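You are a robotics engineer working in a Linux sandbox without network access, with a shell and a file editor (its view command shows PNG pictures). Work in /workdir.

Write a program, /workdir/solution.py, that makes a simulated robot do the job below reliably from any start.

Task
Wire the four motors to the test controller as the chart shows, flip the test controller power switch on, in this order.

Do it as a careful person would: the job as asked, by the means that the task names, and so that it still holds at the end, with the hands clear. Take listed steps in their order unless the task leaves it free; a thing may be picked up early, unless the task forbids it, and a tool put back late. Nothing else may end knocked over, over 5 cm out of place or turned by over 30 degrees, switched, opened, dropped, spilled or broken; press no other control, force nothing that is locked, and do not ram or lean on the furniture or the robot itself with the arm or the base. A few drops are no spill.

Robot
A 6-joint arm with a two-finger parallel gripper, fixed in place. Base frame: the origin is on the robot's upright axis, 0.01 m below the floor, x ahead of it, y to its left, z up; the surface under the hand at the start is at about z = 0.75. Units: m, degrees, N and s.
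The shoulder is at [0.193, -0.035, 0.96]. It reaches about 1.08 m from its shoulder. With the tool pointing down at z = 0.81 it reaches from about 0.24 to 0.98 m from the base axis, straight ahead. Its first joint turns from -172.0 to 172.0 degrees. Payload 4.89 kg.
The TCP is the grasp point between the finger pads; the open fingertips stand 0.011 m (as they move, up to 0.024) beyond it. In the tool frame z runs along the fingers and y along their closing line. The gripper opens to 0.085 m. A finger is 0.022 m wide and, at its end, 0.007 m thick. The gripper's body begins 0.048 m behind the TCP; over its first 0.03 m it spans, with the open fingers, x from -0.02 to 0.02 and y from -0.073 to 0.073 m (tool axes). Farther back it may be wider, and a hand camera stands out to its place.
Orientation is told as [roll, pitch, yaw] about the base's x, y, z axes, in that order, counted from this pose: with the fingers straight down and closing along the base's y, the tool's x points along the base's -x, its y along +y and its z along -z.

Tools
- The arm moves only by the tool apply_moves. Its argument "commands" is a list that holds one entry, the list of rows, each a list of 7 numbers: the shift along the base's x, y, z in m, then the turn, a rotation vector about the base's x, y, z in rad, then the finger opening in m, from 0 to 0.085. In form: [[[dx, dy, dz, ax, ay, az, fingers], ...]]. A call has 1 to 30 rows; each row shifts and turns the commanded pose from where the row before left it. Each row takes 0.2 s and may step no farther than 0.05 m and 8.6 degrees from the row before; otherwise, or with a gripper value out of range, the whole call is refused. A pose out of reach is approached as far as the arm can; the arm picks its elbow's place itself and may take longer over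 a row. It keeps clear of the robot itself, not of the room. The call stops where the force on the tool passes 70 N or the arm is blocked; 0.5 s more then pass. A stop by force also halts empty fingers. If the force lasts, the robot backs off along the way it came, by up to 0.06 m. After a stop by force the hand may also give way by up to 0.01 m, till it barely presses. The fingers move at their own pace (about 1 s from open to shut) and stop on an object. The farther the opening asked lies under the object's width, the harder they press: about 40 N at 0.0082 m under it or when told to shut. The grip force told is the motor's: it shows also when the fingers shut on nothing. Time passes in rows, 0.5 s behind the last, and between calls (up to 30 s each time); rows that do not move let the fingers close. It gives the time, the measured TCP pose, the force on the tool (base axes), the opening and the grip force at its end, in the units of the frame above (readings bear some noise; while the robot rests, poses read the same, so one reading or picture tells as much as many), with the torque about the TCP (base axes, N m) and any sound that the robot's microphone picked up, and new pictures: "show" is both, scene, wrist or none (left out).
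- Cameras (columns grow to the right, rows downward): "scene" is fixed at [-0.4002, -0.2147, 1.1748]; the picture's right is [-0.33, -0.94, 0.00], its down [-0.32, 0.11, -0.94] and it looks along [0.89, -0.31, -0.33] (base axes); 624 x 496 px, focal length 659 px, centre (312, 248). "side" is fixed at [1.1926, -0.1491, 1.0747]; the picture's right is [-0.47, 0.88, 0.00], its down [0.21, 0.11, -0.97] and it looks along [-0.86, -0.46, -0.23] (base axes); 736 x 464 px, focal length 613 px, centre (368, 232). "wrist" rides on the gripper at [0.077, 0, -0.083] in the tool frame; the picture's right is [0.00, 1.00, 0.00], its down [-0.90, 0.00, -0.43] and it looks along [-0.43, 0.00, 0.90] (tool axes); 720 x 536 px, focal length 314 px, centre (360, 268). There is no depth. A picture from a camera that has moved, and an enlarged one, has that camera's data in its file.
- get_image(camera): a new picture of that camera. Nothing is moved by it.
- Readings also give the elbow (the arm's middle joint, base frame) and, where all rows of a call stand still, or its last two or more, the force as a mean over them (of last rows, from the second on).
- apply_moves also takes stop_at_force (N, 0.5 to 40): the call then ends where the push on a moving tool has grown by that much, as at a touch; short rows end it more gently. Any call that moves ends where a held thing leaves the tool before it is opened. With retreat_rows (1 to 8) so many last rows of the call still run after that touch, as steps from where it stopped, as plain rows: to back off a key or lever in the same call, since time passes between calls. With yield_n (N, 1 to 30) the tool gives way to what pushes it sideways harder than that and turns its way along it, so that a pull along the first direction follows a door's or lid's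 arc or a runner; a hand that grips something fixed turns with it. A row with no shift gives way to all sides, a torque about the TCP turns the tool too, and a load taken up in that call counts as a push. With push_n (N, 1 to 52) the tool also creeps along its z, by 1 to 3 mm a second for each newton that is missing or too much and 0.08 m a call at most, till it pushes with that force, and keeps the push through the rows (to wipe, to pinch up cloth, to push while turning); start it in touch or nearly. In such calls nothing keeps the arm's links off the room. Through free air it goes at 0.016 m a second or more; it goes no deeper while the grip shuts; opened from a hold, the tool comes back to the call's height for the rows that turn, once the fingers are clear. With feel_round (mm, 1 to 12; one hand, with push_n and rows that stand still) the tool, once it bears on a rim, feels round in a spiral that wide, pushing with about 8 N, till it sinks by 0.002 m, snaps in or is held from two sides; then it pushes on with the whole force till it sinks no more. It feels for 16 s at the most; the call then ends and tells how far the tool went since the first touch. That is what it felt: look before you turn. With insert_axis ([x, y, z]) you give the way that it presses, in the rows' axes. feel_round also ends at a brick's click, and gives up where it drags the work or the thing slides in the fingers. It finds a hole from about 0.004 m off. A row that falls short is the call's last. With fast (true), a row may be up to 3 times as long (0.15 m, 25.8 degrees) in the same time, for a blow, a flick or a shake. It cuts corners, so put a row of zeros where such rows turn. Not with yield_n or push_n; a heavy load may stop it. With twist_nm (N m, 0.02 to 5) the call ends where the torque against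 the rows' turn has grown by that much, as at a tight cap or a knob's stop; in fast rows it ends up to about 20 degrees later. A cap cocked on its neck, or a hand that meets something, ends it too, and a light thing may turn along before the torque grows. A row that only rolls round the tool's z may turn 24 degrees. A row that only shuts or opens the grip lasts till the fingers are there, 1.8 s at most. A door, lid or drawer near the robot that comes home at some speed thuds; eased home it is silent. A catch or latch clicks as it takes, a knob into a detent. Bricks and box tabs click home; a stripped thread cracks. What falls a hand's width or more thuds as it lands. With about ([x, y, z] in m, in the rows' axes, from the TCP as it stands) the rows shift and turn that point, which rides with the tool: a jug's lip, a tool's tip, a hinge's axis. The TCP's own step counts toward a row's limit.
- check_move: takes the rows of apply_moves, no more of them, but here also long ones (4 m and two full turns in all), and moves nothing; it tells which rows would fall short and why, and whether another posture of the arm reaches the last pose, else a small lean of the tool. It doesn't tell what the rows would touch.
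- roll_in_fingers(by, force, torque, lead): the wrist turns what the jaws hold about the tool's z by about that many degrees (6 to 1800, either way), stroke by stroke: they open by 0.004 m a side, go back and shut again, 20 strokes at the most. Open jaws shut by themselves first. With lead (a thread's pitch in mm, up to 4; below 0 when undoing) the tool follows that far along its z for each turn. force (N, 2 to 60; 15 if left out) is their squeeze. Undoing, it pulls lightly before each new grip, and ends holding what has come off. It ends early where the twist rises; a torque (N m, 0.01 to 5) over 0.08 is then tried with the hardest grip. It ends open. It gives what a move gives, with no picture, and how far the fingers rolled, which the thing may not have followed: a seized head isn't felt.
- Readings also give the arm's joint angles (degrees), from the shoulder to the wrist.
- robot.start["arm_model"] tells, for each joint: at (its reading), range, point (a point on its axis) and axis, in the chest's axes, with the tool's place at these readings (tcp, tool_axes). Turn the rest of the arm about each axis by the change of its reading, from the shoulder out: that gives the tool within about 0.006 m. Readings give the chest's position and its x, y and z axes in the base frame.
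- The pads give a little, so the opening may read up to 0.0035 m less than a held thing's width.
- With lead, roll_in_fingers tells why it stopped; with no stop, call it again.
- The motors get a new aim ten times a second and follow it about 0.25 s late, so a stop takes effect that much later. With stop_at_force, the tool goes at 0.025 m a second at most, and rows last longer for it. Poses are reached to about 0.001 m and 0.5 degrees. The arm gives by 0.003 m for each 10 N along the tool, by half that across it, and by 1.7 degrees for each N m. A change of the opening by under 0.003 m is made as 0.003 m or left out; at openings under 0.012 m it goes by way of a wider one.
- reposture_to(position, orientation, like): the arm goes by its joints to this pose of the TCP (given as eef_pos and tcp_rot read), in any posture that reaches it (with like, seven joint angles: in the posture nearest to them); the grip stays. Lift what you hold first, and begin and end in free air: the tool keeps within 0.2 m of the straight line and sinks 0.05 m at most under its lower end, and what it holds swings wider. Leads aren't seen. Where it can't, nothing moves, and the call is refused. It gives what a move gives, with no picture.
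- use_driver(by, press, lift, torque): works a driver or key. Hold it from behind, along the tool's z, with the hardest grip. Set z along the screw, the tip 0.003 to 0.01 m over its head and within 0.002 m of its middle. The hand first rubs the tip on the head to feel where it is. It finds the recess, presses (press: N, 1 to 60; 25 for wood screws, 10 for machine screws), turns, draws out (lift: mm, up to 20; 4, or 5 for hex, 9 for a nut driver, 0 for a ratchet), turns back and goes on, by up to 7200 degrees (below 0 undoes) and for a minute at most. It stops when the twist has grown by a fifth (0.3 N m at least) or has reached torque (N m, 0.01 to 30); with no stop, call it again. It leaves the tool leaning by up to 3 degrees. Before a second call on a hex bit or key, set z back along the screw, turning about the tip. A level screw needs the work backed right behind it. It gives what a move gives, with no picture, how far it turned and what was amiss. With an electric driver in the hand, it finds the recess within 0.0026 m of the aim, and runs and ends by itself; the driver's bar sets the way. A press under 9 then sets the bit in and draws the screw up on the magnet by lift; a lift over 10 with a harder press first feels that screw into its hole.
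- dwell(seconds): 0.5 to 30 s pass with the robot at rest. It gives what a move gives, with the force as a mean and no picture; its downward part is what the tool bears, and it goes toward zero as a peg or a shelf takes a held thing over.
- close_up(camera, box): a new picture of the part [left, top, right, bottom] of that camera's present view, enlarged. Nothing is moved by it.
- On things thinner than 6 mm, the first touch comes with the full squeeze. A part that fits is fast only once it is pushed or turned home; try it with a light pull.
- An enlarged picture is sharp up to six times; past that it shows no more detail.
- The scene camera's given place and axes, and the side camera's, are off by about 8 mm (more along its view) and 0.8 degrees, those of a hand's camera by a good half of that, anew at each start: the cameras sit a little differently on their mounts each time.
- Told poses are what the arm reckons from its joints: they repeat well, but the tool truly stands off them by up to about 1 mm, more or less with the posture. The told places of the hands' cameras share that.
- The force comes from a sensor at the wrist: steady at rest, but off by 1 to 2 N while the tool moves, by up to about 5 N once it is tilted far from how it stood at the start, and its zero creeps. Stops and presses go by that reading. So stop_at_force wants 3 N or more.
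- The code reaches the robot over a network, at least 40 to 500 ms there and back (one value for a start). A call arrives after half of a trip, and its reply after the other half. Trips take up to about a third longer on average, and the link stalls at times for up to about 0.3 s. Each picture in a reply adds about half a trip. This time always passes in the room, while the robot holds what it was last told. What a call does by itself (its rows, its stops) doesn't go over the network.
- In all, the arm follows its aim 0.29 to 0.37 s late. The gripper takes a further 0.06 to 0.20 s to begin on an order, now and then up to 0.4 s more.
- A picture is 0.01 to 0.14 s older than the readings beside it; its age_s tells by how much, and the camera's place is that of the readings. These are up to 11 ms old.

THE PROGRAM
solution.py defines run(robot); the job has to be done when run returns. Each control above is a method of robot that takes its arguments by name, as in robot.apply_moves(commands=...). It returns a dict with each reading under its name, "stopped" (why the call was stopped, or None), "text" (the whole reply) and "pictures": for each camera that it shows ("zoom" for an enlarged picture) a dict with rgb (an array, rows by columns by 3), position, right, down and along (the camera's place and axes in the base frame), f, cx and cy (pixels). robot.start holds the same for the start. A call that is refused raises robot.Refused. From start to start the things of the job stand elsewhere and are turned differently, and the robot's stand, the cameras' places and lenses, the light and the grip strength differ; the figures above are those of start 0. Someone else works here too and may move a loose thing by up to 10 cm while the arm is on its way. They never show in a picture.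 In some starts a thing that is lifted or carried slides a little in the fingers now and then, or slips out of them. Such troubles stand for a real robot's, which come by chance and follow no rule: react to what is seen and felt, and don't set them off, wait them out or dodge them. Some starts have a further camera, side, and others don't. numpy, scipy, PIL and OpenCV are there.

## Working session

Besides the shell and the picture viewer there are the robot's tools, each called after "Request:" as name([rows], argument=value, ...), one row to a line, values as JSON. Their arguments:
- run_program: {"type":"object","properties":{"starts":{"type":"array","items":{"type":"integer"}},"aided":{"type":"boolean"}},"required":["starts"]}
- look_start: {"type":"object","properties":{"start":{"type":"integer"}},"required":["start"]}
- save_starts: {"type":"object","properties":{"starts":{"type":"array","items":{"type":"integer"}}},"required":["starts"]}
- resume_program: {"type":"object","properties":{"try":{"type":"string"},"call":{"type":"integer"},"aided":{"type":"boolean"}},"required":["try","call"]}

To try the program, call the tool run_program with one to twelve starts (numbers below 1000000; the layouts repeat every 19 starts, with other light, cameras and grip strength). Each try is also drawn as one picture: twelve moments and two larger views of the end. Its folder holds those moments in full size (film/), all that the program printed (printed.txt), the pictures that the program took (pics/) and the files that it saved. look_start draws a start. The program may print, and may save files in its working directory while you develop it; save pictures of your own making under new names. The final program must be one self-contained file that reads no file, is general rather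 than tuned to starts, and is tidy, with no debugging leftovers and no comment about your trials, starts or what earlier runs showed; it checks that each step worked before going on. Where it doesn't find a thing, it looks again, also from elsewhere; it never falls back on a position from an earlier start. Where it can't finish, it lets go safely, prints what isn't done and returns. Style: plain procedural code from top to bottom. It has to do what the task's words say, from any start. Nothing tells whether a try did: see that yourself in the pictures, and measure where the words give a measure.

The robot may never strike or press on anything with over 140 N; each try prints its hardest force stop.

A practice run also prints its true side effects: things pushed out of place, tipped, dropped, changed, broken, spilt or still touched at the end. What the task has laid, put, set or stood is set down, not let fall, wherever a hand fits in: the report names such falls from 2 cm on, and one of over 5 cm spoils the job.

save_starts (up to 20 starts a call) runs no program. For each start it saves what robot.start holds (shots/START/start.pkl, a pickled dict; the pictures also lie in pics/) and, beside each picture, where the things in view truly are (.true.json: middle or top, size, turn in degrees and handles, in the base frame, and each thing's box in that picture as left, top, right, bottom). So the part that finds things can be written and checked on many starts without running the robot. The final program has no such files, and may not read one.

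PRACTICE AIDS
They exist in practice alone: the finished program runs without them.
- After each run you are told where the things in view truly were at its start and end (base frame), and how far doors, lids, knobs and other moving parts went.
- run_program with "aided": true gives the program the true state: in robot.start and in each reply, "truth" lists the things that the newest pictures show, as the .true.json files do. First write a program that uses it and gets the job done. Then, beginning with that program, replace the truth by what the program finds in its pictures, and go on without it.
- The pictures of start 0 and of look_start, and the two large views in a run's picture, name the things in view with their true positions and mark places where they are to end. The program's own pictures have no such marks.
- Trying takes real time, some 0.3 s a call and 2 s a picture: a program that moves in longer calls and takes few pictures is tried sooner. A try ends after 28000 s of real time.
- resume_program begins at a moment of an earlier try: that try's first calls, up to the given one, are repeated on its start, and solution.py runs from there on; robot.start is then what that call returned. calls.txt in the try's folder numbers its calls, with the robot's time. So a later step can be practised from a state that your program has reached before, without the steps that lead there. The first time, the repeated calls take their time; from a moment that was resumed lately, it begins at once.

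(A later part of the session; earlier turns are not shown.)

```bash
def trailed_plugs(chain, shifts):
    """Where the plug at the head of a chain of points comes to lie when its last point is drawn by each shift."""
    lengths = np.linalg.norm(np.diff(chain, axis=0), axis=1)
    chains = np.repeat(chain[None], len(shifts), axis=0)
    for _ in range(25):
        chains[:, -1] += shifts / 25
        for index in reversed(range(len(lengths))):
            link = chains[:, index] - chains[:, index + 1]
            stretch = np.linalg.norm(link, axis=1, keepdims=True) / max(lengths[index], 1e-6)
            chains[:, index] = chains[:, index + 1] + link / np.maximum(stretch, 1.0)
    return [make_pose([*drawn[0], BODY_HALF[2]], bearing(drawn[0] - drawn[1])) for drawn in chains]


def resting_cost(job, plug, boxes, hand, foreign):
    """How awkward a plug that lay there would be to pick up."""
    grasp = plug_grasp(job, plug)
    astray = max(abs(plug[0]) - 0.25, 0) + 6 * max(plug[1] - 0.22, 0) + 2 * max(0.1 - plug[1], 0)
    if grasp is None:
        return 0.6 + astray + abs(plug[0])
    edge = not all(in_reach(job, shifted(grasp, x, y)) for x, y in ((-0.03, 0.02), (0.03, -0.02)))
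    return (astray + 0.15 * edge + 12 * (0.02 - min(clearance(boxes, grasp, hand), 0.02))
            + 3 * (0.03 - min(foreign.query(plug[:2])[0], 0.03)))


def other_leads(leads, lead):
    points = [other.points[:, :2] for other in leads.values() if other is not lead]
    return cKDTree(np.concatenate(points + [np.ones((1, 2))]))


def plan_drawing(job, leads, lead, plug):
    """Where to take the lead and where to draw it so that its plug, seen or not, comes to lie free; or None."""
    path = lead.path
    if plug is None or np.linalg.norm(path[0] - plug[:3]) > np.linalg.norm(path[-1] - plug[:3]):
        path = path[::-1]
    boxes, foreign = obstacles(leads, plug), other_leads(leads, lead)
    open_hand, shut_hand = hand_points(AROUND_PLUG), hand_points(AROUND_LEAD)
    head = make_pose(3 * path[0] - 2 * path[1], bearing(path[0] - path[1])) if plug is None else plug
    shifts = np.array([[length * np.cos(angle), length * np.sin(angle)]
                       for length in (0.04, 0.07, 0.1, 0.14, 0.19, 0.25) for angle in np.arange(16) * np.pi / 8])
    plans, tried = [], []
    for cost, index, grasp in lead_grasps(job, leads, lead, path):
        if len(tried) == 5 or any(abs(index - other) < 4 for other in tried):
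            continue
        tried.append(index)
        for shift, trailed in zip(shifts, trailed_plugs(np.vstack([head[:2], path[:index + 1, :2]]), shifts)):
            goal = make_pose([*(grasp[:2] + shift), GRIP_Z], grasp[3])
            taut = np.linalg.norm(goal[:2] - path[-1, :2]) - (LEAD_LENGTH - index * LINK)
            if (not 0.07 < goal[1] < 0.23 or (lead.seated and taut > -0.035)
                    or np.linalg.norm(trailed[:2] - head[:2]) < 0.025
                    or not (in_reach(job, goal) and in_reach(job, at_height(goal, TRAVEL_Z)))
                    or clearance(boxes, goal, shut_hand) < 0.005):
                continue
            outcomes = [trailed] + [shifted(head, *shift)] * (index * LINK < 0.06)
            worst = max(resting_cost(job, outcome, boxes, open_hand, foreign) for outcome in outcomes)
            plans.append((cost + worst + 0.4 * np.linalg.norm(shift), grasp, goal))
    return min(plans, key=lambda plan: plan[0])[1:] if plans else None


def safe_height(boxes, route, lowest):
    """The least height, from `lowest` up, at which the hand passes along the route."""
    hand = hand_points(2 * BODY_HALF[1])
    poses = np.concatenate([np.linspace(a, b, 2 + int(np.linalg.norm((b - a)[:2]) / 0.008 + abs(b - a)[3] / 10))
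                            for a, b in zip(route, route[1:])])
    for height in np.arange(lowest, TRAVEL_Z, 0.006):
        if all(clearance(boxes, at_height(pose, height), hand) > 0.002 for pose in poses):
            return height
    return TRAVEL_Z


def draw_lead(job, leads, lead, plug, grasp, goal):
    if not travel(job, at_height(grasp, HOVER_Z), AROUND_LEAD):
        raise RuntimeError("the lead is out of reach")
    view = close_view(job, grasp[:3], 0.12)
    rows, columns = np.nonzero(colour_masks(view.rgb, job.wood)[lead.colour])
    level = make_pose(grasp[:3], grasp[3])
    seen = into(level, on_plane(view, np.column_stack([columns, rows]), 0.003))
    seen = seen[(np.abs(seen[:, 0]) < 0.008) & (np.abs(seen[:, 1]) < 0.009)]
    if len(seen) < 100:
        raise RuntimeError("the lead is no longer where it was seen")
    grasp = make_pose(out_of(level, [0, np.median(seen[:, 1]), 0]), *grasp[3:])
    if clearance(np.array(equipment_boxes()), grasp, hand_points(AROUND_LEAD)) < 0.001:
        raise RuntimeError("there is no room to take the lead")
    move(job, [at_height(grasp, 0.025)], step=0.015)
    move(job, [at_height(grasp, 0.006)], guard=6.0)
    move(job, [at_height(grasp, -0.002)], step=0.001, guard=4.0, pressing=True)
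    touch = hand_pose(job)[2]
    if touch > 0.007:
        raise RuntimeError("something lies in the fingers' way")
    move(job, [at_height(grasp, touch + 0.0005 - AROUND_LEAD / 2 * abs(np.sin(np.radians(grasp[5]))))], pressing=True)
    if not 0.0008 < set_fingers(job, SHUT) < 0.0065:
        raise RuntimeError("the fingers missed the lead")
    height = safe_height(obstacles(leads, plug, lead), [grasp, goal], 0.018)
    route = find_route(job, [at_height(grasp, height)], at_height(goal, height), [goal])
    if route is None or not move(job, route, step=0.02, guard=6.0):
        raise RuntimeError("the lead could not be drawn all the way")
    set_fingers(job, AROUND_LEAD)


# ---------------------------------------------------------------- plugging in

def pick_plug(job, leads, lead, plug):
    """Look at the plug from close by, take it, and return its pose in the hand as it should then be."""
    if not travel(job, at_height(plug_grasp(job, plug), HOVER_Z), AROUND_PLUG):
        raise RuntimeError("the plug is out of reach")
    view = close_view(job, plug[:3], 0.11)
    masks = colour_masks(view.rgb, job.wood)
    outline = body_outline(view, masks, lead.colour, plug[:3], 0.01)
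    if outline is None:
        raise RuntimeError("the plug is no longer where it was seen")
    fits = [fit_body(view, outline, make_pose([*plug[:2], z], plug[3], 0, roll), [0.02, 0.02, 0.0008, 30, 2, 2])
            for z, roll in ((BODY_HALF[2], 0), (BODY_HALF[1], 90))]
    seen, agreement = max(fits, key=lambda fit: fit[1])
    grasp = plug_grasp(job, seen)
    if agreement < 0.45 or grasp is None or abs(grasp[3] - job.aim[3]) > 30:
        raise RuntimeError("the plug does not lie as it was seen")
    if is_covered(view, masks, lead.colour, seen):
        raise RuntimeError("another lead lies across the plug")
    if clearance(obstacles(leads, plug), grasp, hand_points(AROUND_PLUG)) < 0.001:
        raise RuntimeError("there is no room to take the plug")
    move(job, [at_height(grasp, grasp[2] + 0.022)], step=0.015)
    if not move(job, [grasp], step=0.004, guard=6.0) and hand_pose(job)[2] > grasp[2] + 0.003:
        raise RuntimeError("something lies in the fingers' way")
    hand = hand_pose(job)
    set_fingers(job, SHUT)
    return make_pose(into(hand, seen[:3]) * [1, 0, 1], 0, seen[4] - hand[4])


def holds_plug(job):
    return abs(job.reply["opening"] - 2 * BODY_HALF[1]) < 0.002


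def sharp_edges(view, pixels, normals, reach):
    """The pixels moved along their normals to the strongest change of colour, and which of them found one."""
    steps = np.arange(-reach, reach + 0.25, 0.5)
    lines = pixels[:, None] + steps[:, None] * normals[:, None]
    smooth = cv2.GaussianBlur(view.rgb.astype(np.float32), (0, 0), 0.9)
    change = sum(np.gradient(sample(smooth[..., channel], lines, 1), axis=1) ** 2 for channel in range(3))
    peak = steps[change.argmax(axis=1)]
    weights = change ** 2 * (np.abs(steps - peak[:, None]) <= 2) + 1e-9
    found = (change.max(axis=1) > 4.0) & (np.abs(peak) < reach - 1)
    return pixels + normals * (weights @ steps / weights.sum(axis=1))[:, None], found


def outline_samples(view, pose, corners):
    points = project(view, out_of(pose, corners))
    hull, pixels, normals = ConvexHull(points), [], []
    for (a, b), side in zip(points[hull.simplices], hull.equations):
        count = int(np.linalg.norm(b - a) / 4)
        pixels += [a + (b - a) * (step + 0.5) / count for step in range(count)]
        normals += [side[:2]] * count
    return np.array(pixels), np.array(normals)


def held_plug(job, view, colour, expected):
    """The pose of the held plug in the hand.  The pads fix its sides, but it may slide or tip between them."""
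    hand = hand_pose(job)
    view = SimpleNamespace(**{**vars(view), "place": into(hand, view.place), "axes": axes_of(hand).T @ view.axes})
    masks = colour_masks(view.rgb, job.wood)
    outline = body_outline(view, masks, colour, expected[:3], 0.012)
    if outline is None or not holds_plug(job):
        raise RuntimeError("the plug is not in the fingers")
    slack = [0.004, 0.001, 0.001, 0.5, 4, 0]
    pose, agreement = fit_body(view, outline, expected, slack)
    if agreement < 0.45 or is_covered(view, masks, colour, pose):
        raise RuntimeError("the plug does not sit cleanly in the fingers")
    scale, body, tip = pixels_per_metre(view, pose[:3]), body_corners(), tip_corners()
    tail = lattice((-0.013, -0.04), (0.0045, -0.0045), (0.004, -0.008))
    for reach in (0.0012 * scale, 0.0006 * scale):
        pixels, normals = outline_samples(view, pose, body)
        top = on_plane(view, pixels, pose[2] + 0.006)
        at_pads = (np.abs(top[:, 0]) < 0.0125) & (np.abs(top[:, 1] - pose[1]) > 0.007)
        body_edges, found = sharp_edges(view, pixels, normals, reach)
        body_edges = body_edges[found & ~at_pads & (outside(view, pose, tail, pixels) > 0)]
        pixels, normals = outline_samples(view, pose, tip)
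        tip_edges, found = sharp_edges(view, pixels, normals, reach)
        tip_edges = tip_edges[found & (outside(view, pose, body, pixels) > 5)]
        pose, _ = fit_pose(lambda p: np.append(outside(view, p, body, body_edges), outside(view, p, tip, tip_edges)),
                           pose, expected, slack, 0.8)
    return pose


def offering_pose(held, mouth, gap):
    """The hand pose that holds the plug's tip level, so far in front of the socket's mouth."""
    pose = make_pose(mouth + [0, gap, 0], FACING, np.clip(-held[4], -22, 1))
    return make_pose(out_of(pose, -out_of(held, [TIP_END, 0, 0])), *pose[3:])


def fit_to_insert(held):
    """Whether the plug is held firmly and straight enough, and stands far enough out of the fingers to go home."""
    home = offering_pose(held, np.zeros(3), -TIP_LENGTH)
    return abs(home[4] + held[4]) < 4 and 0.0125 < home[1] < 0.027 and -0.003 < held[2] < 0.014


def carry(job, leads, lead, plug, goal):
    """Carry the held plug low over the bench, turning it only where the hand is clear of the equipment."""
    start = job.aim
    clear = shifted(start, y=max(min(0.09, goal[1]) - start[1], 0.0))
    if not in_reach(job, at_height(clear, CARRY_Z)):
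        clear = shifted(clear, x=-0.05 * np.sign(clear[0]))
    route = find_route(job, [at_height(start, CARRY_Z), at_height(clear, CARRY_Z)], at_height(goal, CARRY_Z))
    if route is None:
        raise RuntimeError("there is no way to carry the plug")
    height = safe_height(obstacles(leads, plug, lead), [start] + route, CARRY_Z)
    if not move(job, [at_height(pose, height) for pose in [start] + route], step=0.03, guard=6.0):
        raise RuntimeError("the lead caught on something" if holds_plug(job) else "the plug slipped out")


def free_spot(job, leads, lead, plug):
    """A hand pose near the present one at which the held plug can be laid down and taken up again."""
    boxes, hand, foreign = obstacles(leads, plug), hand_points(AROUND_PLUG), other_leads(leads, lead)
    spots = []
    for x, y in product(job.aim[0] + np.arange(-0.12, 0.121, 0.02), np.arange(0.09, 0.23, 0.02)):
        spot = make_pose([x, y, BODY_HALF[2]], job.aim[3])
        if all(np.linalg.norm(spot[:3] - SOCKETS[socket]) < LEAD_LENGTH - 0.03 for socket in lead.seated):
            cost = resting_cost(job, spot, boxes, hand, foreign) + 0.5 * np.linalg.norm(spot[:2] - job.aim[:2])
            spots.append((cost, make_pose([x, y, CARRY_Z], job.aim[3], LEAN)))
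    return min(spots, key=lambda item: item[0])[1] if spots else job.aim


def lay_flat(job, leads, lead, plug):
    """Tip a plug that was taken lying on its narrow side, so that it settles on a broad one."""
    spot = free_spot(job, leads, lead, plug)
    carry(job, leads, lead, plug, spot)
    boxes, hand = np.array(equipment_boxes()), hand_points(AROUND_PLUG)
    job.tip_side = -job.tip_side
    for roll in (45 * job.tip_side, -45 * job.tip_side):
        tipped = make_pose([*spot[:2], 0.018], spot[3], 0, roll)
        if in_reach(job, tipped) and clearance(boxes, tipped, np.vstack([hand, hand + [0, 0, 0.1]])) > 0.015:
            move(job, [at_height(tipped, HOVER_Z), tipped], step=0.01, guard=6.0)
            set_fingers(job, AROUND_PLUG)
            move(job, [at_height(tipped, 0.07), at_height(spot, TRAVEL_Z)], step=0.02)
            return
    raise RuntimeError("there is no room to tip the plug")


def socket_mouth(view, socket):
    """The socket's mouth as this view shows it, so that errors common to plug and socket drop out."""
    mouth = SOCKETS[socket]
    xs, zs = np.meshgrid(np.arange(-90, 91) * 1e-4, np.arange(-65, 66) * 1e-4)
    face = sample(view.rgb.astype(np.float32).min(axis=2), project(view, mouth + np.stack([xs, 0 * xs, zs], -1)), 1)
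    pattern = np.pad(np.zeros((63, 123), np.float32), 10, constant_values=1)
    scores = cv2.matchTemplate(face, pattern, cv2.TM_CCOEFF_NORMED)
    _, score, _, (column, row) = cv2.minMaxLoc(scores)
    if score < 0.6:
        return mouth
    return mouth + np.array([column - scores.shape[1] // 2, 0, row - scores.shape[0] // 2]) * 1e-4


def tip_depth(job, held):
    return -out_of(hand_pose(job), out_of(held, [TIP_END, 0, 0]))[1]


def press_home(job, colour, socket, held, touching):
    """Press harder step by step, through the give of the arm, till the plug snaps in; then ease off."""
    home = False
    for depth in (0.015, 0.0185, 0.0215):
        finished = move(job, [shifted(touching, y=-depth)] * 2, step=0.002, pressing=True)
        home = any(sound in str(job.reply.get("heard")) for sound in ("snap", "click"))
        if home or not finished or np.linalg.norm(job.reply["force"]) > 50:
            break
    move(job, [shifted(job.aim, y=hand_pose(job)[1] - job.aim[1] - 0.0005)], step=0.003, pressing=True)
    if not home:
        held = held_plug(job, close_view(job, seated_pose(socket)[:3], 0.07), colour, held)
        home = tip_depth(job, held) > TIP_LENGTH - 0.0012
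    return home


def leave_socket(job):
    set_fingers(job, AROUND_PLUG)
    move(job, [shifted(job.aim, y=0.004, z=0.02), at_height(shifted(job.aim, y=0.008), TRAVEL_Z)], step=0.02)


def insert(job, colour, socket, held):
    """Line the plug up by sight, feel whether its tip enters, and press it home; False if it needs a new grip."""
    for x, z in ((0, 0), (0, 0.0015), (0, -0.0015), (0.0015, 0), (-0.0015, 0), (0, 0.003), (0, -0.003)):
        if not move(job, [offering_pose(held, SOCKETS[socket], 0.014)] * 2, step=0.02, guard=8.0):
            raise RuntimeError("the way to the socket is blocked" if holds_plug(job) else "the plug slipped out")
        view = close_view(job, SOCKETS[socket] + [0, 0.028, 0], 0.08)
        held = held_plug(job, view, colour, held)
        if not fit_to_insert(held):
            return False
        touching = offering_pose(held, socket_mouth(view, socket) + [x, 0, z], 0.0)
        move(job, [shifted(touching, y=0.004)], step=0.004)
        move(job, [shifted(touching, y=-0.0055)] * 2, step=0.002, pressing=True)
        if not holds_plug(job):
            raise RuntimeError("the plug slipped out")
        if tip_depth(job, held) > 0.001:
            home = press_home(job, colour, socket, held, touching)
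            if home or tip_depth(job, held) > 0.003:
                job.seated.add(socket)
                leave_socket(job)
                if not home:
                    check_seats(job, [socket])
                return True
        move(job, [shifted(touching, y=0.006)], step=0.004)
    return False


def plug_in(job, leads, lead, plug, socket):
    held = pick_plug(job, leads, lead, plug)
    if abs(job.reply["opening"] - 2 * BODY_HALF[2]) < 0.0015:
        lay_flat(job, leads, lead, plug)
        return
    if not holds_plug(job):
        raise RuntimeError("the fingers did not close on the plug alone")
    stages = [offering_pose(held, SOCKETS[socket], gap) for gap in (0.085, 0.07, 0.055, 0.04, 0.025)]
    stage = next((pose for pose in stages if in_reach(job, at_height(pose, HOVER_Z))), stages[-1])
    carry(job, leads, lead, plug, stage)
    held = held_plug(job, close_view(job, out_of(job.aim, held[:3]), 0.075), lead.colour, held)
    if not (fit_to_insert(held) and insert(job, lead.colour, socket, held)):
        spot = free_spot(job, leads, lead, plug)
        carry(job, leads, lead, plug, make_pose(spot[:3], spot[3], np.clip(-held[4], -20, 10)))
        raise RuntimeError("the plug needs a new grip")


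def let_go(job):
    """Set down whatever the fingers hold, away from the sockets, and open them."""
    if job.opening != SHUT:
        return
    holding = job.reply["opening"] > 0.002
    if holding and job.aim[2] > 0.012:
        if job.aim[1] < 0.06 and abs(job.aim[3] - FACING) < 10:
            move(job, [shifted(job.aim, y=0.06 - job.aim[1])], step=0.01, guard=15.0)
        boxes, hand = np.array(equipment_boxes()), hand_points(AROUND_PLUG)
        heights = [z for z in np.arange(GRIP_Z, job.aim[2], 0.004) if clearance(boxes, at_height(job.aim, z), hand) > 0]
        if heights:
            move(job, [at_height(job.aim, heights[0])], step=0.003, guard=5.0)
    set_fingers(job, AROUND_PLUG if job.reply["opening"] > 0.008 else AROUND_LEAD)


def seat_gap(job, view, masks, socket):
    """How far the plug's body stands off its socket, or None if there is no plug of the right colour."""
    pose = seated_pose(socket)
    outline = body_outline(view, masks, job.wiring[socket], pose[:3], 0.005)
    if outline is None:
        return None
    seen, agreement = fit_body(view, outline, pose, [0.001, 0.01, 0.0001, 1, 1, 0])
    gap = seen[1] - pose[1]
    return gap if agreement > 0.45 and -0.003 < gap < TIP_LENGTH else None


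def press_again(job, socket, gap):
    """Take a new grip on a plug that sits part way in its socket, and press it home."""
    grasp = make_pose(seated_pose(socket)[:3] + [0, gap + GRIP_SETBACK + 0.002, -0.007], FACING, LEAN)
    if travel(job, shifted(grasp, z=0.03), AROUND_PLUG) and move(job, [grasp], step=0.005, guard=6.0):
        set_fingers(job, SHUT)
        try:
            if holds_plug(job):
                held = make_pose(into(grasp, seated_pose(socket)[:3] + [0, gap, 0]), 0, -LEAN)
                press_home(job, job.wiring[socket], socket, held, shifted(grasp, y=TIP_LENGTH - gap))
        finally:
            leave_socket(job)


def check_seats(job, sockets):
    """Look at these sockets from close by, and press loose plugs again.  True if all were home."""
    home = True
    for socket in sockets:
        if not travel(job, make_pose([SOCKET_X[socket], 0.0, TRAVEL_Z], FACING, LEAN), WIDE):
            raise RuntimeError("a socket can't be looked at")
        view = close_view(job, seated_pose(socket)[:3], 0.1)
        gap = seat_gap(job, view, colour_masks(view.rgb, job.wood), socket)
        if gap is None:
            job.seated.discard(socket)
        elif gap > 0.002:
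            press_again(job, socket, gap)
        home = home and gap is not None and gap <= 0.002
    return home


def socket_for(job, lead, plug):
    """The lead's free socket; of two, the one on this plug's side."""
    free = [socket for socket, colour in enumerate(job.wiring) if colour == lead.colour and socket not in job.seated]
    far_end = max(lead.path[[0, -1]], key=lambda end: np.linalg.norm(end - out_of(plug, [TAIL_END, 0, 0])))
    return free[0] if plug[0] < far_end[0] else free[-1]


def open_tasks(job, leads):
    """Loose plugs as lead, plug and whether it can be taken as it lies, in the order in which to see to them.

    Leads near the sockets come first, as the others would come to lie over them; a lead once begun is finished.
    """
    tasks, hand = [], hand_points(AROUND_PLUG)
    for lead in leads.values():
        rank = (0.5 * (lead.path[:, 1].mean() + lead.path[:, 1].min()) - 0.3 * len(lead.seated)
                + 0.03 * max(setbacks(job, lead.colour, np.zeros(2), np.inf) - 2, 0))
        for plug, covered in zip(lead.plugs, lead.covered):
            grasp = plug_grasp(job, plug)
            room = -1.0 if grasp is None else clearance(obstacles(leads, plug), grasp, hand)
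            ready = room > 0.003 and not covered and setbacks(job, lead.colour, plug, 0.012) < 2
            later = 0.01 * (socket_for(job, lead, plug) not in MOTORS) if ready else 0.04
            tasks.append((rank + later, lead, plug, ready))
        if len(lead.plugs) + len(lead.seated) < 2:
            tasks.append((rank + 0.06, lead, None, False))
    return [task[1:] for task in sorted(tasks, key=lambda task: task[0])]


def survey(job):
    """Look over the leads, from further places too while a plug is missing."""
    best, best_count = {}, -1
    for x, y in ((0, 0), (0.14, -0.04), (-0.14, -0.04), (0, 0.06)):
        if travel(job, shifted(OVERVIEW, x, y), WIDE):
            leads = find_leads(job, wide_view(job))
            count = sum(len(lead.plugs) + len(lead.seated) for lead in leads.values())
            if count > best_count:
                best, best_count = leads, count
            if count == len(SOCKETS):
                break
    return best


def advance(job, leads):
    """Plug in one plug, or draw one into the open.  A step that fails is noted, and the hand is freed."""
    for lead, plug, ready in open_tasks(job, leads):
        plan = None if ready else plan_drawing(job, leads, lead, plug)
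        if ready or plan:
            try:
                if ready:
                    plug_in(job, leads, lead, plug, socket_for(job, lead, plug))
                else:
                    draw_lead(job, leads, lead, plug, *plan)
            except RuntimeError as trouble:
                print(f"{lead.colour} lead: {trouble}; looking again")
                job.failures.append((lead.colour, plug if ready else plan[0]))
                let_go(job)
            return True
    return False


def wire_motors(job):
    idle = 0
    for _ in range(60):
        leads = survey(job)
        if len(job.seated) == len(SOCKETS):
            if check_seats(job, range(len(SOCKETS))):
                return
            idle += 1
        elif not advance(job, leads):
            job.failures.clear()
            idle += 1
        if idle > 5:
            break
    raise RuntimeError("not every plug could be brought home")


# ---------------------------------------------------------------- the power switch

def switch_knob(job):
    """Where the switch's red knob is; it leans towards -x when the power is on."""
    for y, pitch in ((0.0, LEAN), (0.03, -20)):
        if travel(job, make_pose([SWITCH_PIVOT[0], y, 0.135], FACING, pitch), WIDE):
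            view = close_view(job, SWITCH_PIVOT + [0, 0, 0.018], 0.09)
            rows, columns = np.nonzero(colour_masks(view.rgb, job.wood)["red"])
            points = on_plane(view, np.column_stack([columns, rows]), SWITCH_PIVOT[1], axis=1)
            points = points[np.linalg.norm(points - SWITCH_PIVOT - [0, 0, 0.02], axis=1) < 0.02]
            if len(points) > 200:
                return points.mean(axis=0)
    raise RuntimeError("the power switch was not found")


def switch_on(job):
    """Push the knob over with the side of the shut fingers, a little farther each time that it stays off."""
    for overtravel in (0.001, 0.004, 0.008, 0.012, None):
        knob = switch_knob(job)
        if knob[0] < SWITCH_PIVOT[0] - 0.005:
            return
        if overtravel is None:
            break
        start = make_pose([knob[0] + 0.028, knob[1], SWITCH_PIVOT[2] + 0.017], 0.0 + FACING)
        end = shifted(start, x=SWITCH_PIVOT[0] + 0.003 - overtravel - start[0])
        if travel(job, at_height(start, TRAVEL_Z), SHUT) and set_fingers(job, SHUT) < 0.002:
            if move(job, [start], step=0.01, guard=6.0):
                move(job, [end], step=0.002, guard=min(15.0 + 2500 * overtravel, 40.0), pressing=True)
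            move(job, [shifted(job.aim, x=0.008), at_height(shifted(job.aim, x=0.008), TRAVEL_Z)], step=0.015)
    raise RuntimeError("the power switch did not go over")


def run(robot):
    job = SimpleNamespace(robot=robot, reply=robot.start, frame=np.zeros(6), mount=np.zeros(6), aim=None,
                          opening=WIDE, wood=None, wiring=None, seated=set(), failures=[], tip_side=1)
    job.aim = hand_pose(job)
    try:
        find_equipment(job)
        measure_wood(job)
        job.wiring = read_chart(job)
        wire_motors(job)
        switch_on(job)
        print("All four motors are wired and the controller is on.")
    except (RuntimeError, robot.Refused) as trouble:
        print(f"Not done: {trouble}. {len(job.seated)} of {len(SOCKETS)} plugs are in; the power is not switched on.")
        let_go(job)
    if job.wood is not None:
        travel(job, OVERVIEW, WIDE)
EOF
cat > t_find.py <<'EOF'
import pickle,json,glob,sys,time
from main import *
np.set_printoptions(precision=4,suppress=True,linewidth=170)
def true_frame(T):
    sw=[t for t in T if 'switch' in t['name']][0]
    n=-np.array(sw['axis']);n/=np.linalg.norm(n);u=np.array([n[1],-n[0],0])
    return make_pose(np.array(sw['pivot'])+0.06*u+0.035*n-[0,0,0.064],bearing(u))
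def truth(s): return sum([json.load(open(f))['things'] for f in glob.glob(f'shots/{s}/pics/*.true.json')],[])
if __name__=='__main__':
  for s in sorted(int(d.split('/')[1]) for d in glob.glob('shots/*')):
    d=pickle.load(open(f'shots/{s}/start.pkl','rb'));F=true_frame(truth(s));out=[]
    for cams in (('scene',),('side',),('scene','side')):
        if not all(c in d['pictures'] for c in cams): continue
        g=guess_work_areas(SimpleNamespace(start={'pictures':{c:d['pictures'][c] for c in cams}}))
        out.append((len(g),into(F,g[0][:3])[:2].round(2).tolist(),round(g[0][3]-F[3])))
    print(s,out)
EOF
python3 t_find.py
```

```text
(np.float64(27.1), np.float64(-110.2), np.float64(0.551)) (np.float64(43.0), np.float64(-117.9), np.float64(0.739))
[(-23.1, -107.2), (-17.3, -107.2), (-15.4, -105.7), (-9.0, -106.1), (-8.1, -106.6), (-8.0, -111.4), (-1.2, -113.0), (-0.5, -106.9), (-0.1, -114.6), (4.6, -105.7), (6.2, -114.4), (6.7, -114.5), (7.2, -114.3), (10.3, -108.0), (11.2, -105.5), (13.1, -114.2), (13.1, -114.2), (13.8, -111.3), (15.7, -108.6), (15.9, -114.2), (18.5, -109.1), (18.6, -108.5), (20.3, -109.6), (20.5, -108.4), (20.7, -108.8), (24.3, -109.0), (24.7, -108.4), (25.3, -109.9), (25.7, -109.1), (29.2, -111.2), (29.4, -110.5), (30.8, -111.7), (31.2, -111.6), (32.9, -112.4), (34.5, -113.1), (37.1, -114.1), (38.0, -114.4), (40.5, -116.4), (62.2, -125.4), (62.2, -115.9), (73.5, -125.2), (79.3, -127.3)]
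0 [(15, [-0.05, 0.11], -102), (10, [-0.01, 0.12], -58), (18, [-0.05, 0.11], -102)]
1 [(10, [0.01, 0.17], -45), (15, [-0.08, 0.11], -87), (18, [-0.08, 0.11], -87)]
2 [(10, [-0.02, 0.17], -58), (10, [-0.01, 0.15], -59), (13, [-0.02, 0.17], -58)]
3 [(15, [-0.04, 0.17], -91), (10, [0.06, 0.13], -58), (18, [-0.04, 0.17], -91)]
4 [(15, [0.16, -0.15], -84), (15, [0.13, 0.22], -86), (18, [0.12, 0.07], -84)]
5 [(15, [-0.0, 0.13], -89), (10, [-0.04, 0.13], -64), (18, [-0.0, 0.13], -89)]
6 [(15, [0.01, 0.11], -94), (10, [-0.02, 0.18], -55), (18, [0.01, 0.11], -94)]
7 [(15, [0.11, 0.08], -107), (15, [0.14, 0.09], -106), (18, [0.12, 0.08], -107)]
8 [(15, [0.05, 0.15], -96), (15, [-1.14, 0.73], -97), (18, [-0.55, 0.43], -96)]
9 [(10, [-0.22, 0.1], -66), (10, [0.1, 0.18], -39), (13, [-0.22, 0.1], -66)]
10 [(10, [-0.01, 0.32], -58), (10, [0.1, 0.35], -47), (13, [-0.01, 0.32], -58)]
11 [(15, [0.06, 0.19], -98), (15, [0.05, 0.21], -99), (18, [0.06, 0.2], -99)]
12 [(15, [0.12, 0.24], -91), (10, [-0.12, -0.02], -69), (18, [0.12, 0.24], -91)]
13 [(10, [-0.11, 0.18], -62), (15, [0.02, 0.19], -92), (18, [0.02, 0.19], -92)]
14 [(10, [-0.02, 0.13], -50), (10, [-0.11, 0.13], -57), (13, [-0.02, 0.13], -50)]
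15 [(15, [-0.12, 0.22], -78), (15, [-0.12, 0.22], -79), (18, [-0.12, 0.22], -78)]
16 [(10, [0.04, 0.17], -53), (10, [-0.09, 0.04], -70), (13, [0.04, 0.17], -53)]
17 [(15, [0.09, 0.09], -95), (10, [0.06, 0.12], -60), (18, [0.09, 0.09], -95)]
18 [(10, [0.01, 0.15], -61), (10, [-0.01, 0.07], -66), (13, [0.01, 0.15], -61)]
```

```bash
cd /workdir && ls && wc -l main.py && sed -n 1,330p main.py
```

```text
base.py
cal1.py
geo.py
main.py
mont.py
pics
runs
shots
solution.py
start0
t_find.py
tmp
1229 main.py
"""Wire four motors to the test controller as the chart shows, then switch the controller on.

Work is done in a bench frame that is measured anew at every run: its origin lies on the bench under the middle
of the row of sockets, x runs along the row, y out of the sockets and z up.  A pose is [x, y, z, yaw, pitch, roll].
A hand pose is that of the shut fingertips, with x pointing away from the wrist camera and z up the fingers.
A plug pose is that of the middle of its body, with x towards its tip.
"""
from itertools import combinations, product
from types import SimpleNamespace

import cv2
import numpy as np
from scipy import ndimage, sparse
from scipy.optimize import least_squares
from scipy.sparse.csgraph import dijkstra
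from scipy.spatial import ConvexHull, cKDTree
from scipy.spatial.transform import Rotation

# The equipment.
COLOURS = ("red", "green", "blue", "yellow")
SOCKET_X = np.array([-0.270, -0.190, -0.081, -0.027, 0.027, 0.081, 0.190, 0.270])
SOCKET_Z = 0.034
SOCKETS = np.array([[x, 0.0, SOCKET_Z] for x in SOCKET_X])
MOTORS = (0, 1, 6, 7)
SWITCH_PIVOT = np.array([-0.060, -0.035, 0.064])
BODY_HALF = np.array([0.014, 0.009, 0.007])
TIP_END, TIP_LENGTH, TAIL_END = 0.023, 0.009, -0.021
LEAD_LENGTH = 0.40
ROUGH_BENCH_Z = 0.75

# The hand.
FINGERTIP = 0.024
CAMERA_PLACE = np.array([-0.077, 0.0, 0.083 + FINGERTIP])
CAMERA_AXIS = np.array([0.43, 0.0, -0.903])
WIDE, AROUND_PLUG, AROUND_LEAD, SHUT = 0.085, 0.028, 0.015, 0.0
FACING = -90.0
LEAN = -6.0
GRIP_SETBACK = 0.002
GRIP_Z, CARRY_Z, HOVER_Z, TRAVEL_Z = 0.005, 0.036, 0.05, 0.115
OVERVIEW = np.array([0.0, 0.16, 0.335, FACING, 0.0, 0.0])

# The map of the bench in front of the sockets.
CELL = 0.002
MAP_X, MAP_Y = np.meshgrid(np.arange(-0.55, 0.55, CELL), np.arange(-0.08, 0.38, CELL))
MAP = np.stack([MAP_X, MAP_Y, np.full_like(MAP_X, 0.002)], axis=-1)
LINK = 0.01


# ---------------------------------------------------------------- geometry

def wrap(angle):
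    return (angle + 180.0) % 360.0 - 180.0


def bearing(vector):
    return np.degrees(np.arctan2(vector[1], vector[0]))


def make_pose(place, yaw, pitch=0.0, roll=0.0):
    return np.array([*place, yaw, pitch, roll], float)


def shifted(pose, x=0.0, y=0.0, z=0.0):
    return pose + np.array([x, y, z, 0.0, 0.0, 0.0])


def at_height(pose, z):
    return shifted(pose, z=z - pose[2])


def axes_of(pose):
    return Rotation.from_euler("ZYX", pose[3:], degrees=True).as_matrix()


def out_of(pose, points):
    """Points given in the pose's own frame, told in the frame around it."""
    return np.asarray(points) @ axes_of(pose).T + pose[:3]


def into(pose, points):
    return (np.asarray(points) - pose[:3]) @ axes_of(pose)


def lattice(xs, ys, zs):
    return np.array(list(product(xs, ys, zs)), float)


def body_corners():
    signs = lattice((1, -1), (1, -1), (1, -1))
    return np.concatenate([signs * (BODY_HALF - 0.0013 * cut) for cut in 1 - np.eye(3)])


def tip_corners():
    return np.concatenate([lattice((BODY_HALF[0], TIP_END - 0.0008), (0.006, -0.006), (0.003, -0.003)),
                           lattice((TIP_END,), (0.0052, -0.0052), (0.0022, -0.0022))])


def seated_pose(socket):
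    return make_pose(SOCKETS[socket] + [0.0, BODY_HALF[0], 0.0], FACING)


# ---------------------------------------------------------------- moving the arm

def hand_pose(job):
    roll, pitch, yaw = job.reply["tcp_rot"]
    joints = job.reply["joint angles"]
    wound = joints[0] - joints[-1]
    tcp = make_pose(job.reply["eef_pos"], wound + wrap(yaw - wound), pitch, roll)
    return make_pose(into(job.frame, out_of(tcp, [0, 0, -FINGERTIP])), tcp[3] - job.frame[3], pitch, roll)


def in_reach(job, pose):
    """Whether the arm gets there with some room left in the elbow, in the wrist and beside its own mast."""
    wrist = out_of(job.frame, out_of(pose, [0, 0, FINGERTIP + 0.242])) - [0.06, 0.0, 0.96]
    radius = np.hypot(wrist[0], wrist[1])
    if radius < 0.27:
        return False
    swing = bearing(wrist) - np.degrees(np.arcsin(0.1333 / radius))
    outward = np.array([np.cos(np.radians(swing)), np.sin(np.radians(swing)), 0.0])
    up = axes_of(job.frame) @ axes_of(pose)[:, 2]
    tilt = np.arctan2(up @ outward, up[2])
    ahead, above = wrist @ outward - 0.0997 * np.cos(tilt), wrist[2] + 0.0997 * np.sin(tilt)
    span = np.hypot(ahead, above)
    if not 0.2 < span < 0.805:
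        return False
    shoulder = 90 - np.degrees(np.arctan2(above, ahead) + np.arccos((span ** 2 + 0.0268) / (0.85 * span)))
    mast = np.interp(shoulder, [5, 15, 27, 35, 42, 46], [-104, -106.5, -107, -110.5, -115, -125])
    return swing > mast and abs(swing - pose[3] - job.frame[3]) < 168


def rows_through(job, poses, opening, step, turn):
    path = [job.aim]
    for pose in poses:
        change = pose - path[-1]
        count = int(np.ceil(max(np.linalg.norm(change[:3]) / step, np.abs(change[3:]).sum() / turn, 1)))
        path.extend(np.linspace(path[-1], pose, count + 1)[1:])
    places = np.round([out_of(job.frame, out_of(pose, [0, 0, FINGERTIP])) for pose in path], 4)
    turned = Rotation.from_matrix([axes_of(job.frame) @ axes_of(pose) for pose in path])
    turns = (turned[1:] * turned[:-1].inv()).as_rotvec()
    return np.column_stack([np.diff(places, axis=0), turns, np.full(len(turns), opening)]).tolist()


def move(job, poses, opening=None, step=0.04, guard=None, pressing=False):
    """Go through the poses; False where the move ended early.  The aim is kept in step with the arm's own."""
    job.opening = job.opening if opening is None else opening
    rows = rows_through(job, poses, job.opening, step, 8.0)
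    options = {"stop_at_force": guard} if guard else {}
    for first in range(0, len(rows), 30):
        job.reply = job.robot.apply_moves(commands=[rows[first:first + 30]], **options)
        if job.reply["stopped"] or "out of reach" in job.reply["text"]:
            job.aim = hand_pose(job)
            return False
    miss = hand_pose(job) - poses[-1]
    if pressing or np.linalg.norm(job.reply["force"]) > 4.0:
        miss *= 0.0
    elif np.linalg.norm(miss[:3]) < 0.002:
        miss *= 0.35
    job.aim = poses[-1] + miss
    return True


def set_fingers(job, opening):
    job.opening = opening
    job.reply = job.robot.apply_moves(commands=[[[0.0] * 6 + [opening]] * 2])
    return job.reply["opening"]


def find_route(job, before, goal, after=()):
    """A way from the last of the poses `before` to the goal: straight, or round a corner where reach ends."""
    start = before[-1]
    corners = [np.array([goal[0], *start[1:]]), np.array([start[0], goal[1], *start[2:]]),
               np.array([start[0], *goal[1:]]), np.array([goal[0], start[1], *goal[2:]])]
    for via in [[]] + [[corner] for corner in corners]:
        route = [*before, *via, goal, *after]
        rows = rows_through(job, route, job.opening, 1.0, 90.0)
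        rows = [row for row in rows if np.abs(row[:6]).max() > 1e-6] or rows
        if "fall short" not in job.robot.check_move(commands=[rows])["text"]:
            return [pose for pose, last in zip(route, [job.aim] + route) if not np.allclose(pose, last)] or [goal]
    return None


def travel(job, goal, opening):
    """Take the empty hand up, across above everything, and down to the goal."""
    if job.aim[2] < TRAVEL_Z - 0.005 and not move(job, [at_height(job.aim, TRAVEL_Z)], step=0.025):
        return False
    route = find_route(job, [job.aim], at_height(goal, max(goal[2], TRAVEL_Z)), [goal])
    if route is None:
        return False
    if goal[2] < TRAVEL_Z and len(route) > 1:
        return move(job, route[:-1], opening) and move(job, [goal, goal], step=0.02)
    return move(job, route + [goal], opening)


def viewpoint(target, distance, yaw, pitch):
    pose = make_pose(target, yaw, pitch)
    return make_pose(out_of(pose, -CAMERA_PLACE - distance * CAMERA_AXIS), yaw, pitch)


# ---------------------------------------------------------------- pictures

def as_view(picture, frame, mount):
    """A picture with its camera told in the given frame, corrected for how the camera sits on its mount."""
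    told = Rotation.from_matrix(np.column_stack([picture[key] for key in ("right", "down", "along")]))
    return SimpleNamespace(rgb=picture["rgb"], f=picture["f"], centre=np.array([picture["cx"], picture["cy"]]) - 0.5,
                           place=into(frame, picture["position"] + told.apply(mount[:3])), picture=picture,
                           axes=axes_of(frame).T @ (told * Rotation.from_rotvec(mount[3:])).as_matrix())


def project(view, points):
    local = (np.asarray(points) - view.place) @ view.axes
    return view.centre + view.f * local[..., :2] / np.maximum(local[..., 2:], 1e-3)


def on_plane(view, pixels, level, axis=2):
    flat = (np.asarray(pixels, float) - view.centre) / view.f
    rays = np.concatenate([flat, np.ones_like(flat[..., :1])], axis=-1) @ view.axes.T
    return view.place + rays * (level - view.place[axis]) / rays[..., axis:axis + 1]


def pixels_per_metre(view, points):
    return view.f / ((np.asarray(points) - view.place) @ view.axes[:, 2])


def sample(image, pixels, order=0):
    return ndimage.map_coordinates(image, [pixels[..., 1], pixels[..., 0]], order=order)


def disc(radius):
    size = 2 * max(int(round(radius)), 1) + 1
    return cv2.getStructuringElement(cv2.MORPH_ELLIPSE, (size, size))


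def snapshot(job, box=None):
    if box is None:
        picture = job.robot.get_image(camera="wrist")["pictures"]["wrist"]
    else:
        picture = job.robot.close_up(camera="wrist", box=[int(round(edge)) for edge in box])["pictures"]["zoom"]
    return as_view(picture, job.frame, job.mount)


def close_view(job, target, width):
    """An enlarged picture that spans about `width` metres at the target."""
    lens = job.robot.start["pictures"]["wrist"]
    size = np.array(lens["rgb"].shape[1::-1])
    right = np.array([0.0, 1.0, 0.0])
    axes = np.column_stack([right, np.cross(CAMERA_AXIS, right), CAMERA_AXIS])
    local = (into(hand_pose(job), target) - CAMERA_PLACE) @ axes - job.mount[:3]
    half = size / 2 * np.clip(width * lens["f"] / local[2] / size[0], 1 / 6, 0.9)
    middle = np.clip([lens["cx"], lens["cy"]] + lens["f"] * local[:2] / local[2], half, size - half)
    return snapshot(job, [*(middle - half), *(middle + half)])


def wide_view(job):
    """All that the wrist camera sees above the open fingers, put together from two enlarged halves."""
    height, width = job.robot.start["pictures"]["wrist"]["rgb"].shape[:2]
    left = snapshot(job, [0, 0, 0.555 * width, 0.597 * height])
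    right = snapshot(job, [0.445 * width, 0, width, 0.597 * height])
    seam, offset = int(left.centre[0]), int(round(left.centre[0] - right.centre[0]))
    left.rgb = np.hstack([left.rgb[:, :seam], right.rgb[:, seam - offset:]])
    return left


def chroma(rgb):
    """The logarithms of red over green and of green over blue, which hardly change with shade."""
    light = np.log(cv2.GaussianBlur(rgb.astype(np.float32), (0, 0), 0.8) + 8.0)
    return light[..., 0] - light[..., 1], light[..., 1] - light[..., 2]


def colour_masks(rgb, wood):
    warm, sallow = chroma(rgb)
    masks = {"red": (warm > max(wood[0] + 0.3, 0.58)) & (sallow < warm),
             "green": (warm < -0.27) & (sallow > 0.05),
             "blue": (sallow < -0.28) & (warm < 0.0),
             "yellow": (sallow > max(wood[1] + 0.36, 0.7)) & (warm > -0.15) & (warm < 0.5),
             "white": (np.abs(warm + sallow) < max(0.45 * sum(wood), 0.22)) & (np.abs(warm) < 0.2)}
    return {name: mask.astype(np.uint8) for name, mask in masks.items()}


# ---------------------------------------------------------------- finding the equipment

def guess_work_areas(robot):
    """Poses in the base frame that lie on the leads and face the equipment, the likeliest first."""
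    ticks = np.arange(-1.1, 1.1, 0.004)
    ground = np.stack([*np.meshgrid(ticks, ticks), np.full((len(ticks),) * 2, ROUGH_BENCH_Z)], axis=-1)
    strands, aims = [], []
    for name, picture in robot.start["pictures"].items():
        if name == "wrist":
            continue
        view = as_view(picture, np.zeros(6), np.zeros(6))
        aims.append(on_plane(view, view.centre + [0, 0.12 * view.f], ROUGH_BENCH_Z))
        masks, pixels = colour_masks(view.rgb, (0.4, 0.5)), project(view, ground)
        for colour in ("red", "green", "blue"):
            seen = sample(masks[colour], pixels)
            count, labels = cv2.connectedComponents(cv2.dilate(seen, disc(5)))
            for label in range(1, count):
                points = ground[(labels == label) & (seen > 0)]
                if len(points) > 40:
                    spread, directions = np.linalg.eigh(np.cov(points[:, :2].T))
                    if 0.08 ** 2 < spread[1] < 0.22 ** 2 and spread[0] < 0.035 ** 2:
                        strands.append(((points.min(0) + points.max(0)) / 2, directions[:, 1]))
    guesses = []
    if strands:
        middle = np.median([place for place, _ in strands], axis=0)
        across = np.linalg.eigh(sum(np.outer(along, along) for _, along in strands))[1][:, 0]
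        guesses.append(make_pose(middle, bearing(across * np.sign(across @ middle[:2]))))
        guesses += [make_pose(out_of(guesses[0], [x, y, 0]), guesses[0][3])
                    for x, y in ((0.08, 0), (0, 0.15), (0, -0.15), (-0.08, 0))]
    guesses += [make_pose(aim, bearing(aim) + turn) for turn in (0, -30, 30) for aim in aims]
    return guesses + [make_pose(out_of(make_pose([0, 0, ROUGH_BENCH_Z], yaw), [0.65, 0, 0]), yaw)
                      for yaw in range(-90, 91, 30)]


def dark_mouths(view, level):
    """Pixel centres of the solid dark patches that are about as large as a socket's mouth at that height."""
    grey = view.rgb.astype(np.float32).mean(axis=2)
    around = cv2.morphologyEx(cv2.GaussianBlur(grey, (0, 0), 0.8), cv2.MORPH_CLOSE, disc(0.035 * view.f))
    labels, _ = ndimage.label(grey < 0.6 * around)
    found = []
    for label, (rows, columns) in enumerate(ndimage.find_objects(labels), 1):
        if min(rows.start, columns.start, grey.shape[0] - rows.stop, grey.shape[1] - columns.stop) < 3:
            continue
        window = np.s_[rows.start - 3:rows.stop + 3, columns.start - 3:columns.stop + 3]
        core = labels[window] == label
        if not 8 <= core.sum() <= 0.01 * view.f ** 2:
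            continue
        patch = ndimage.binary_dilation(core, np.ones((3, 3)))
        light = 0.85 * np.median(grey[window][ndimage.binary_dilation(patch) & ~patch])
        dark = np.percentile(grey[window][core], 30)
        if dark >= 0.65 * light:
            continue
```

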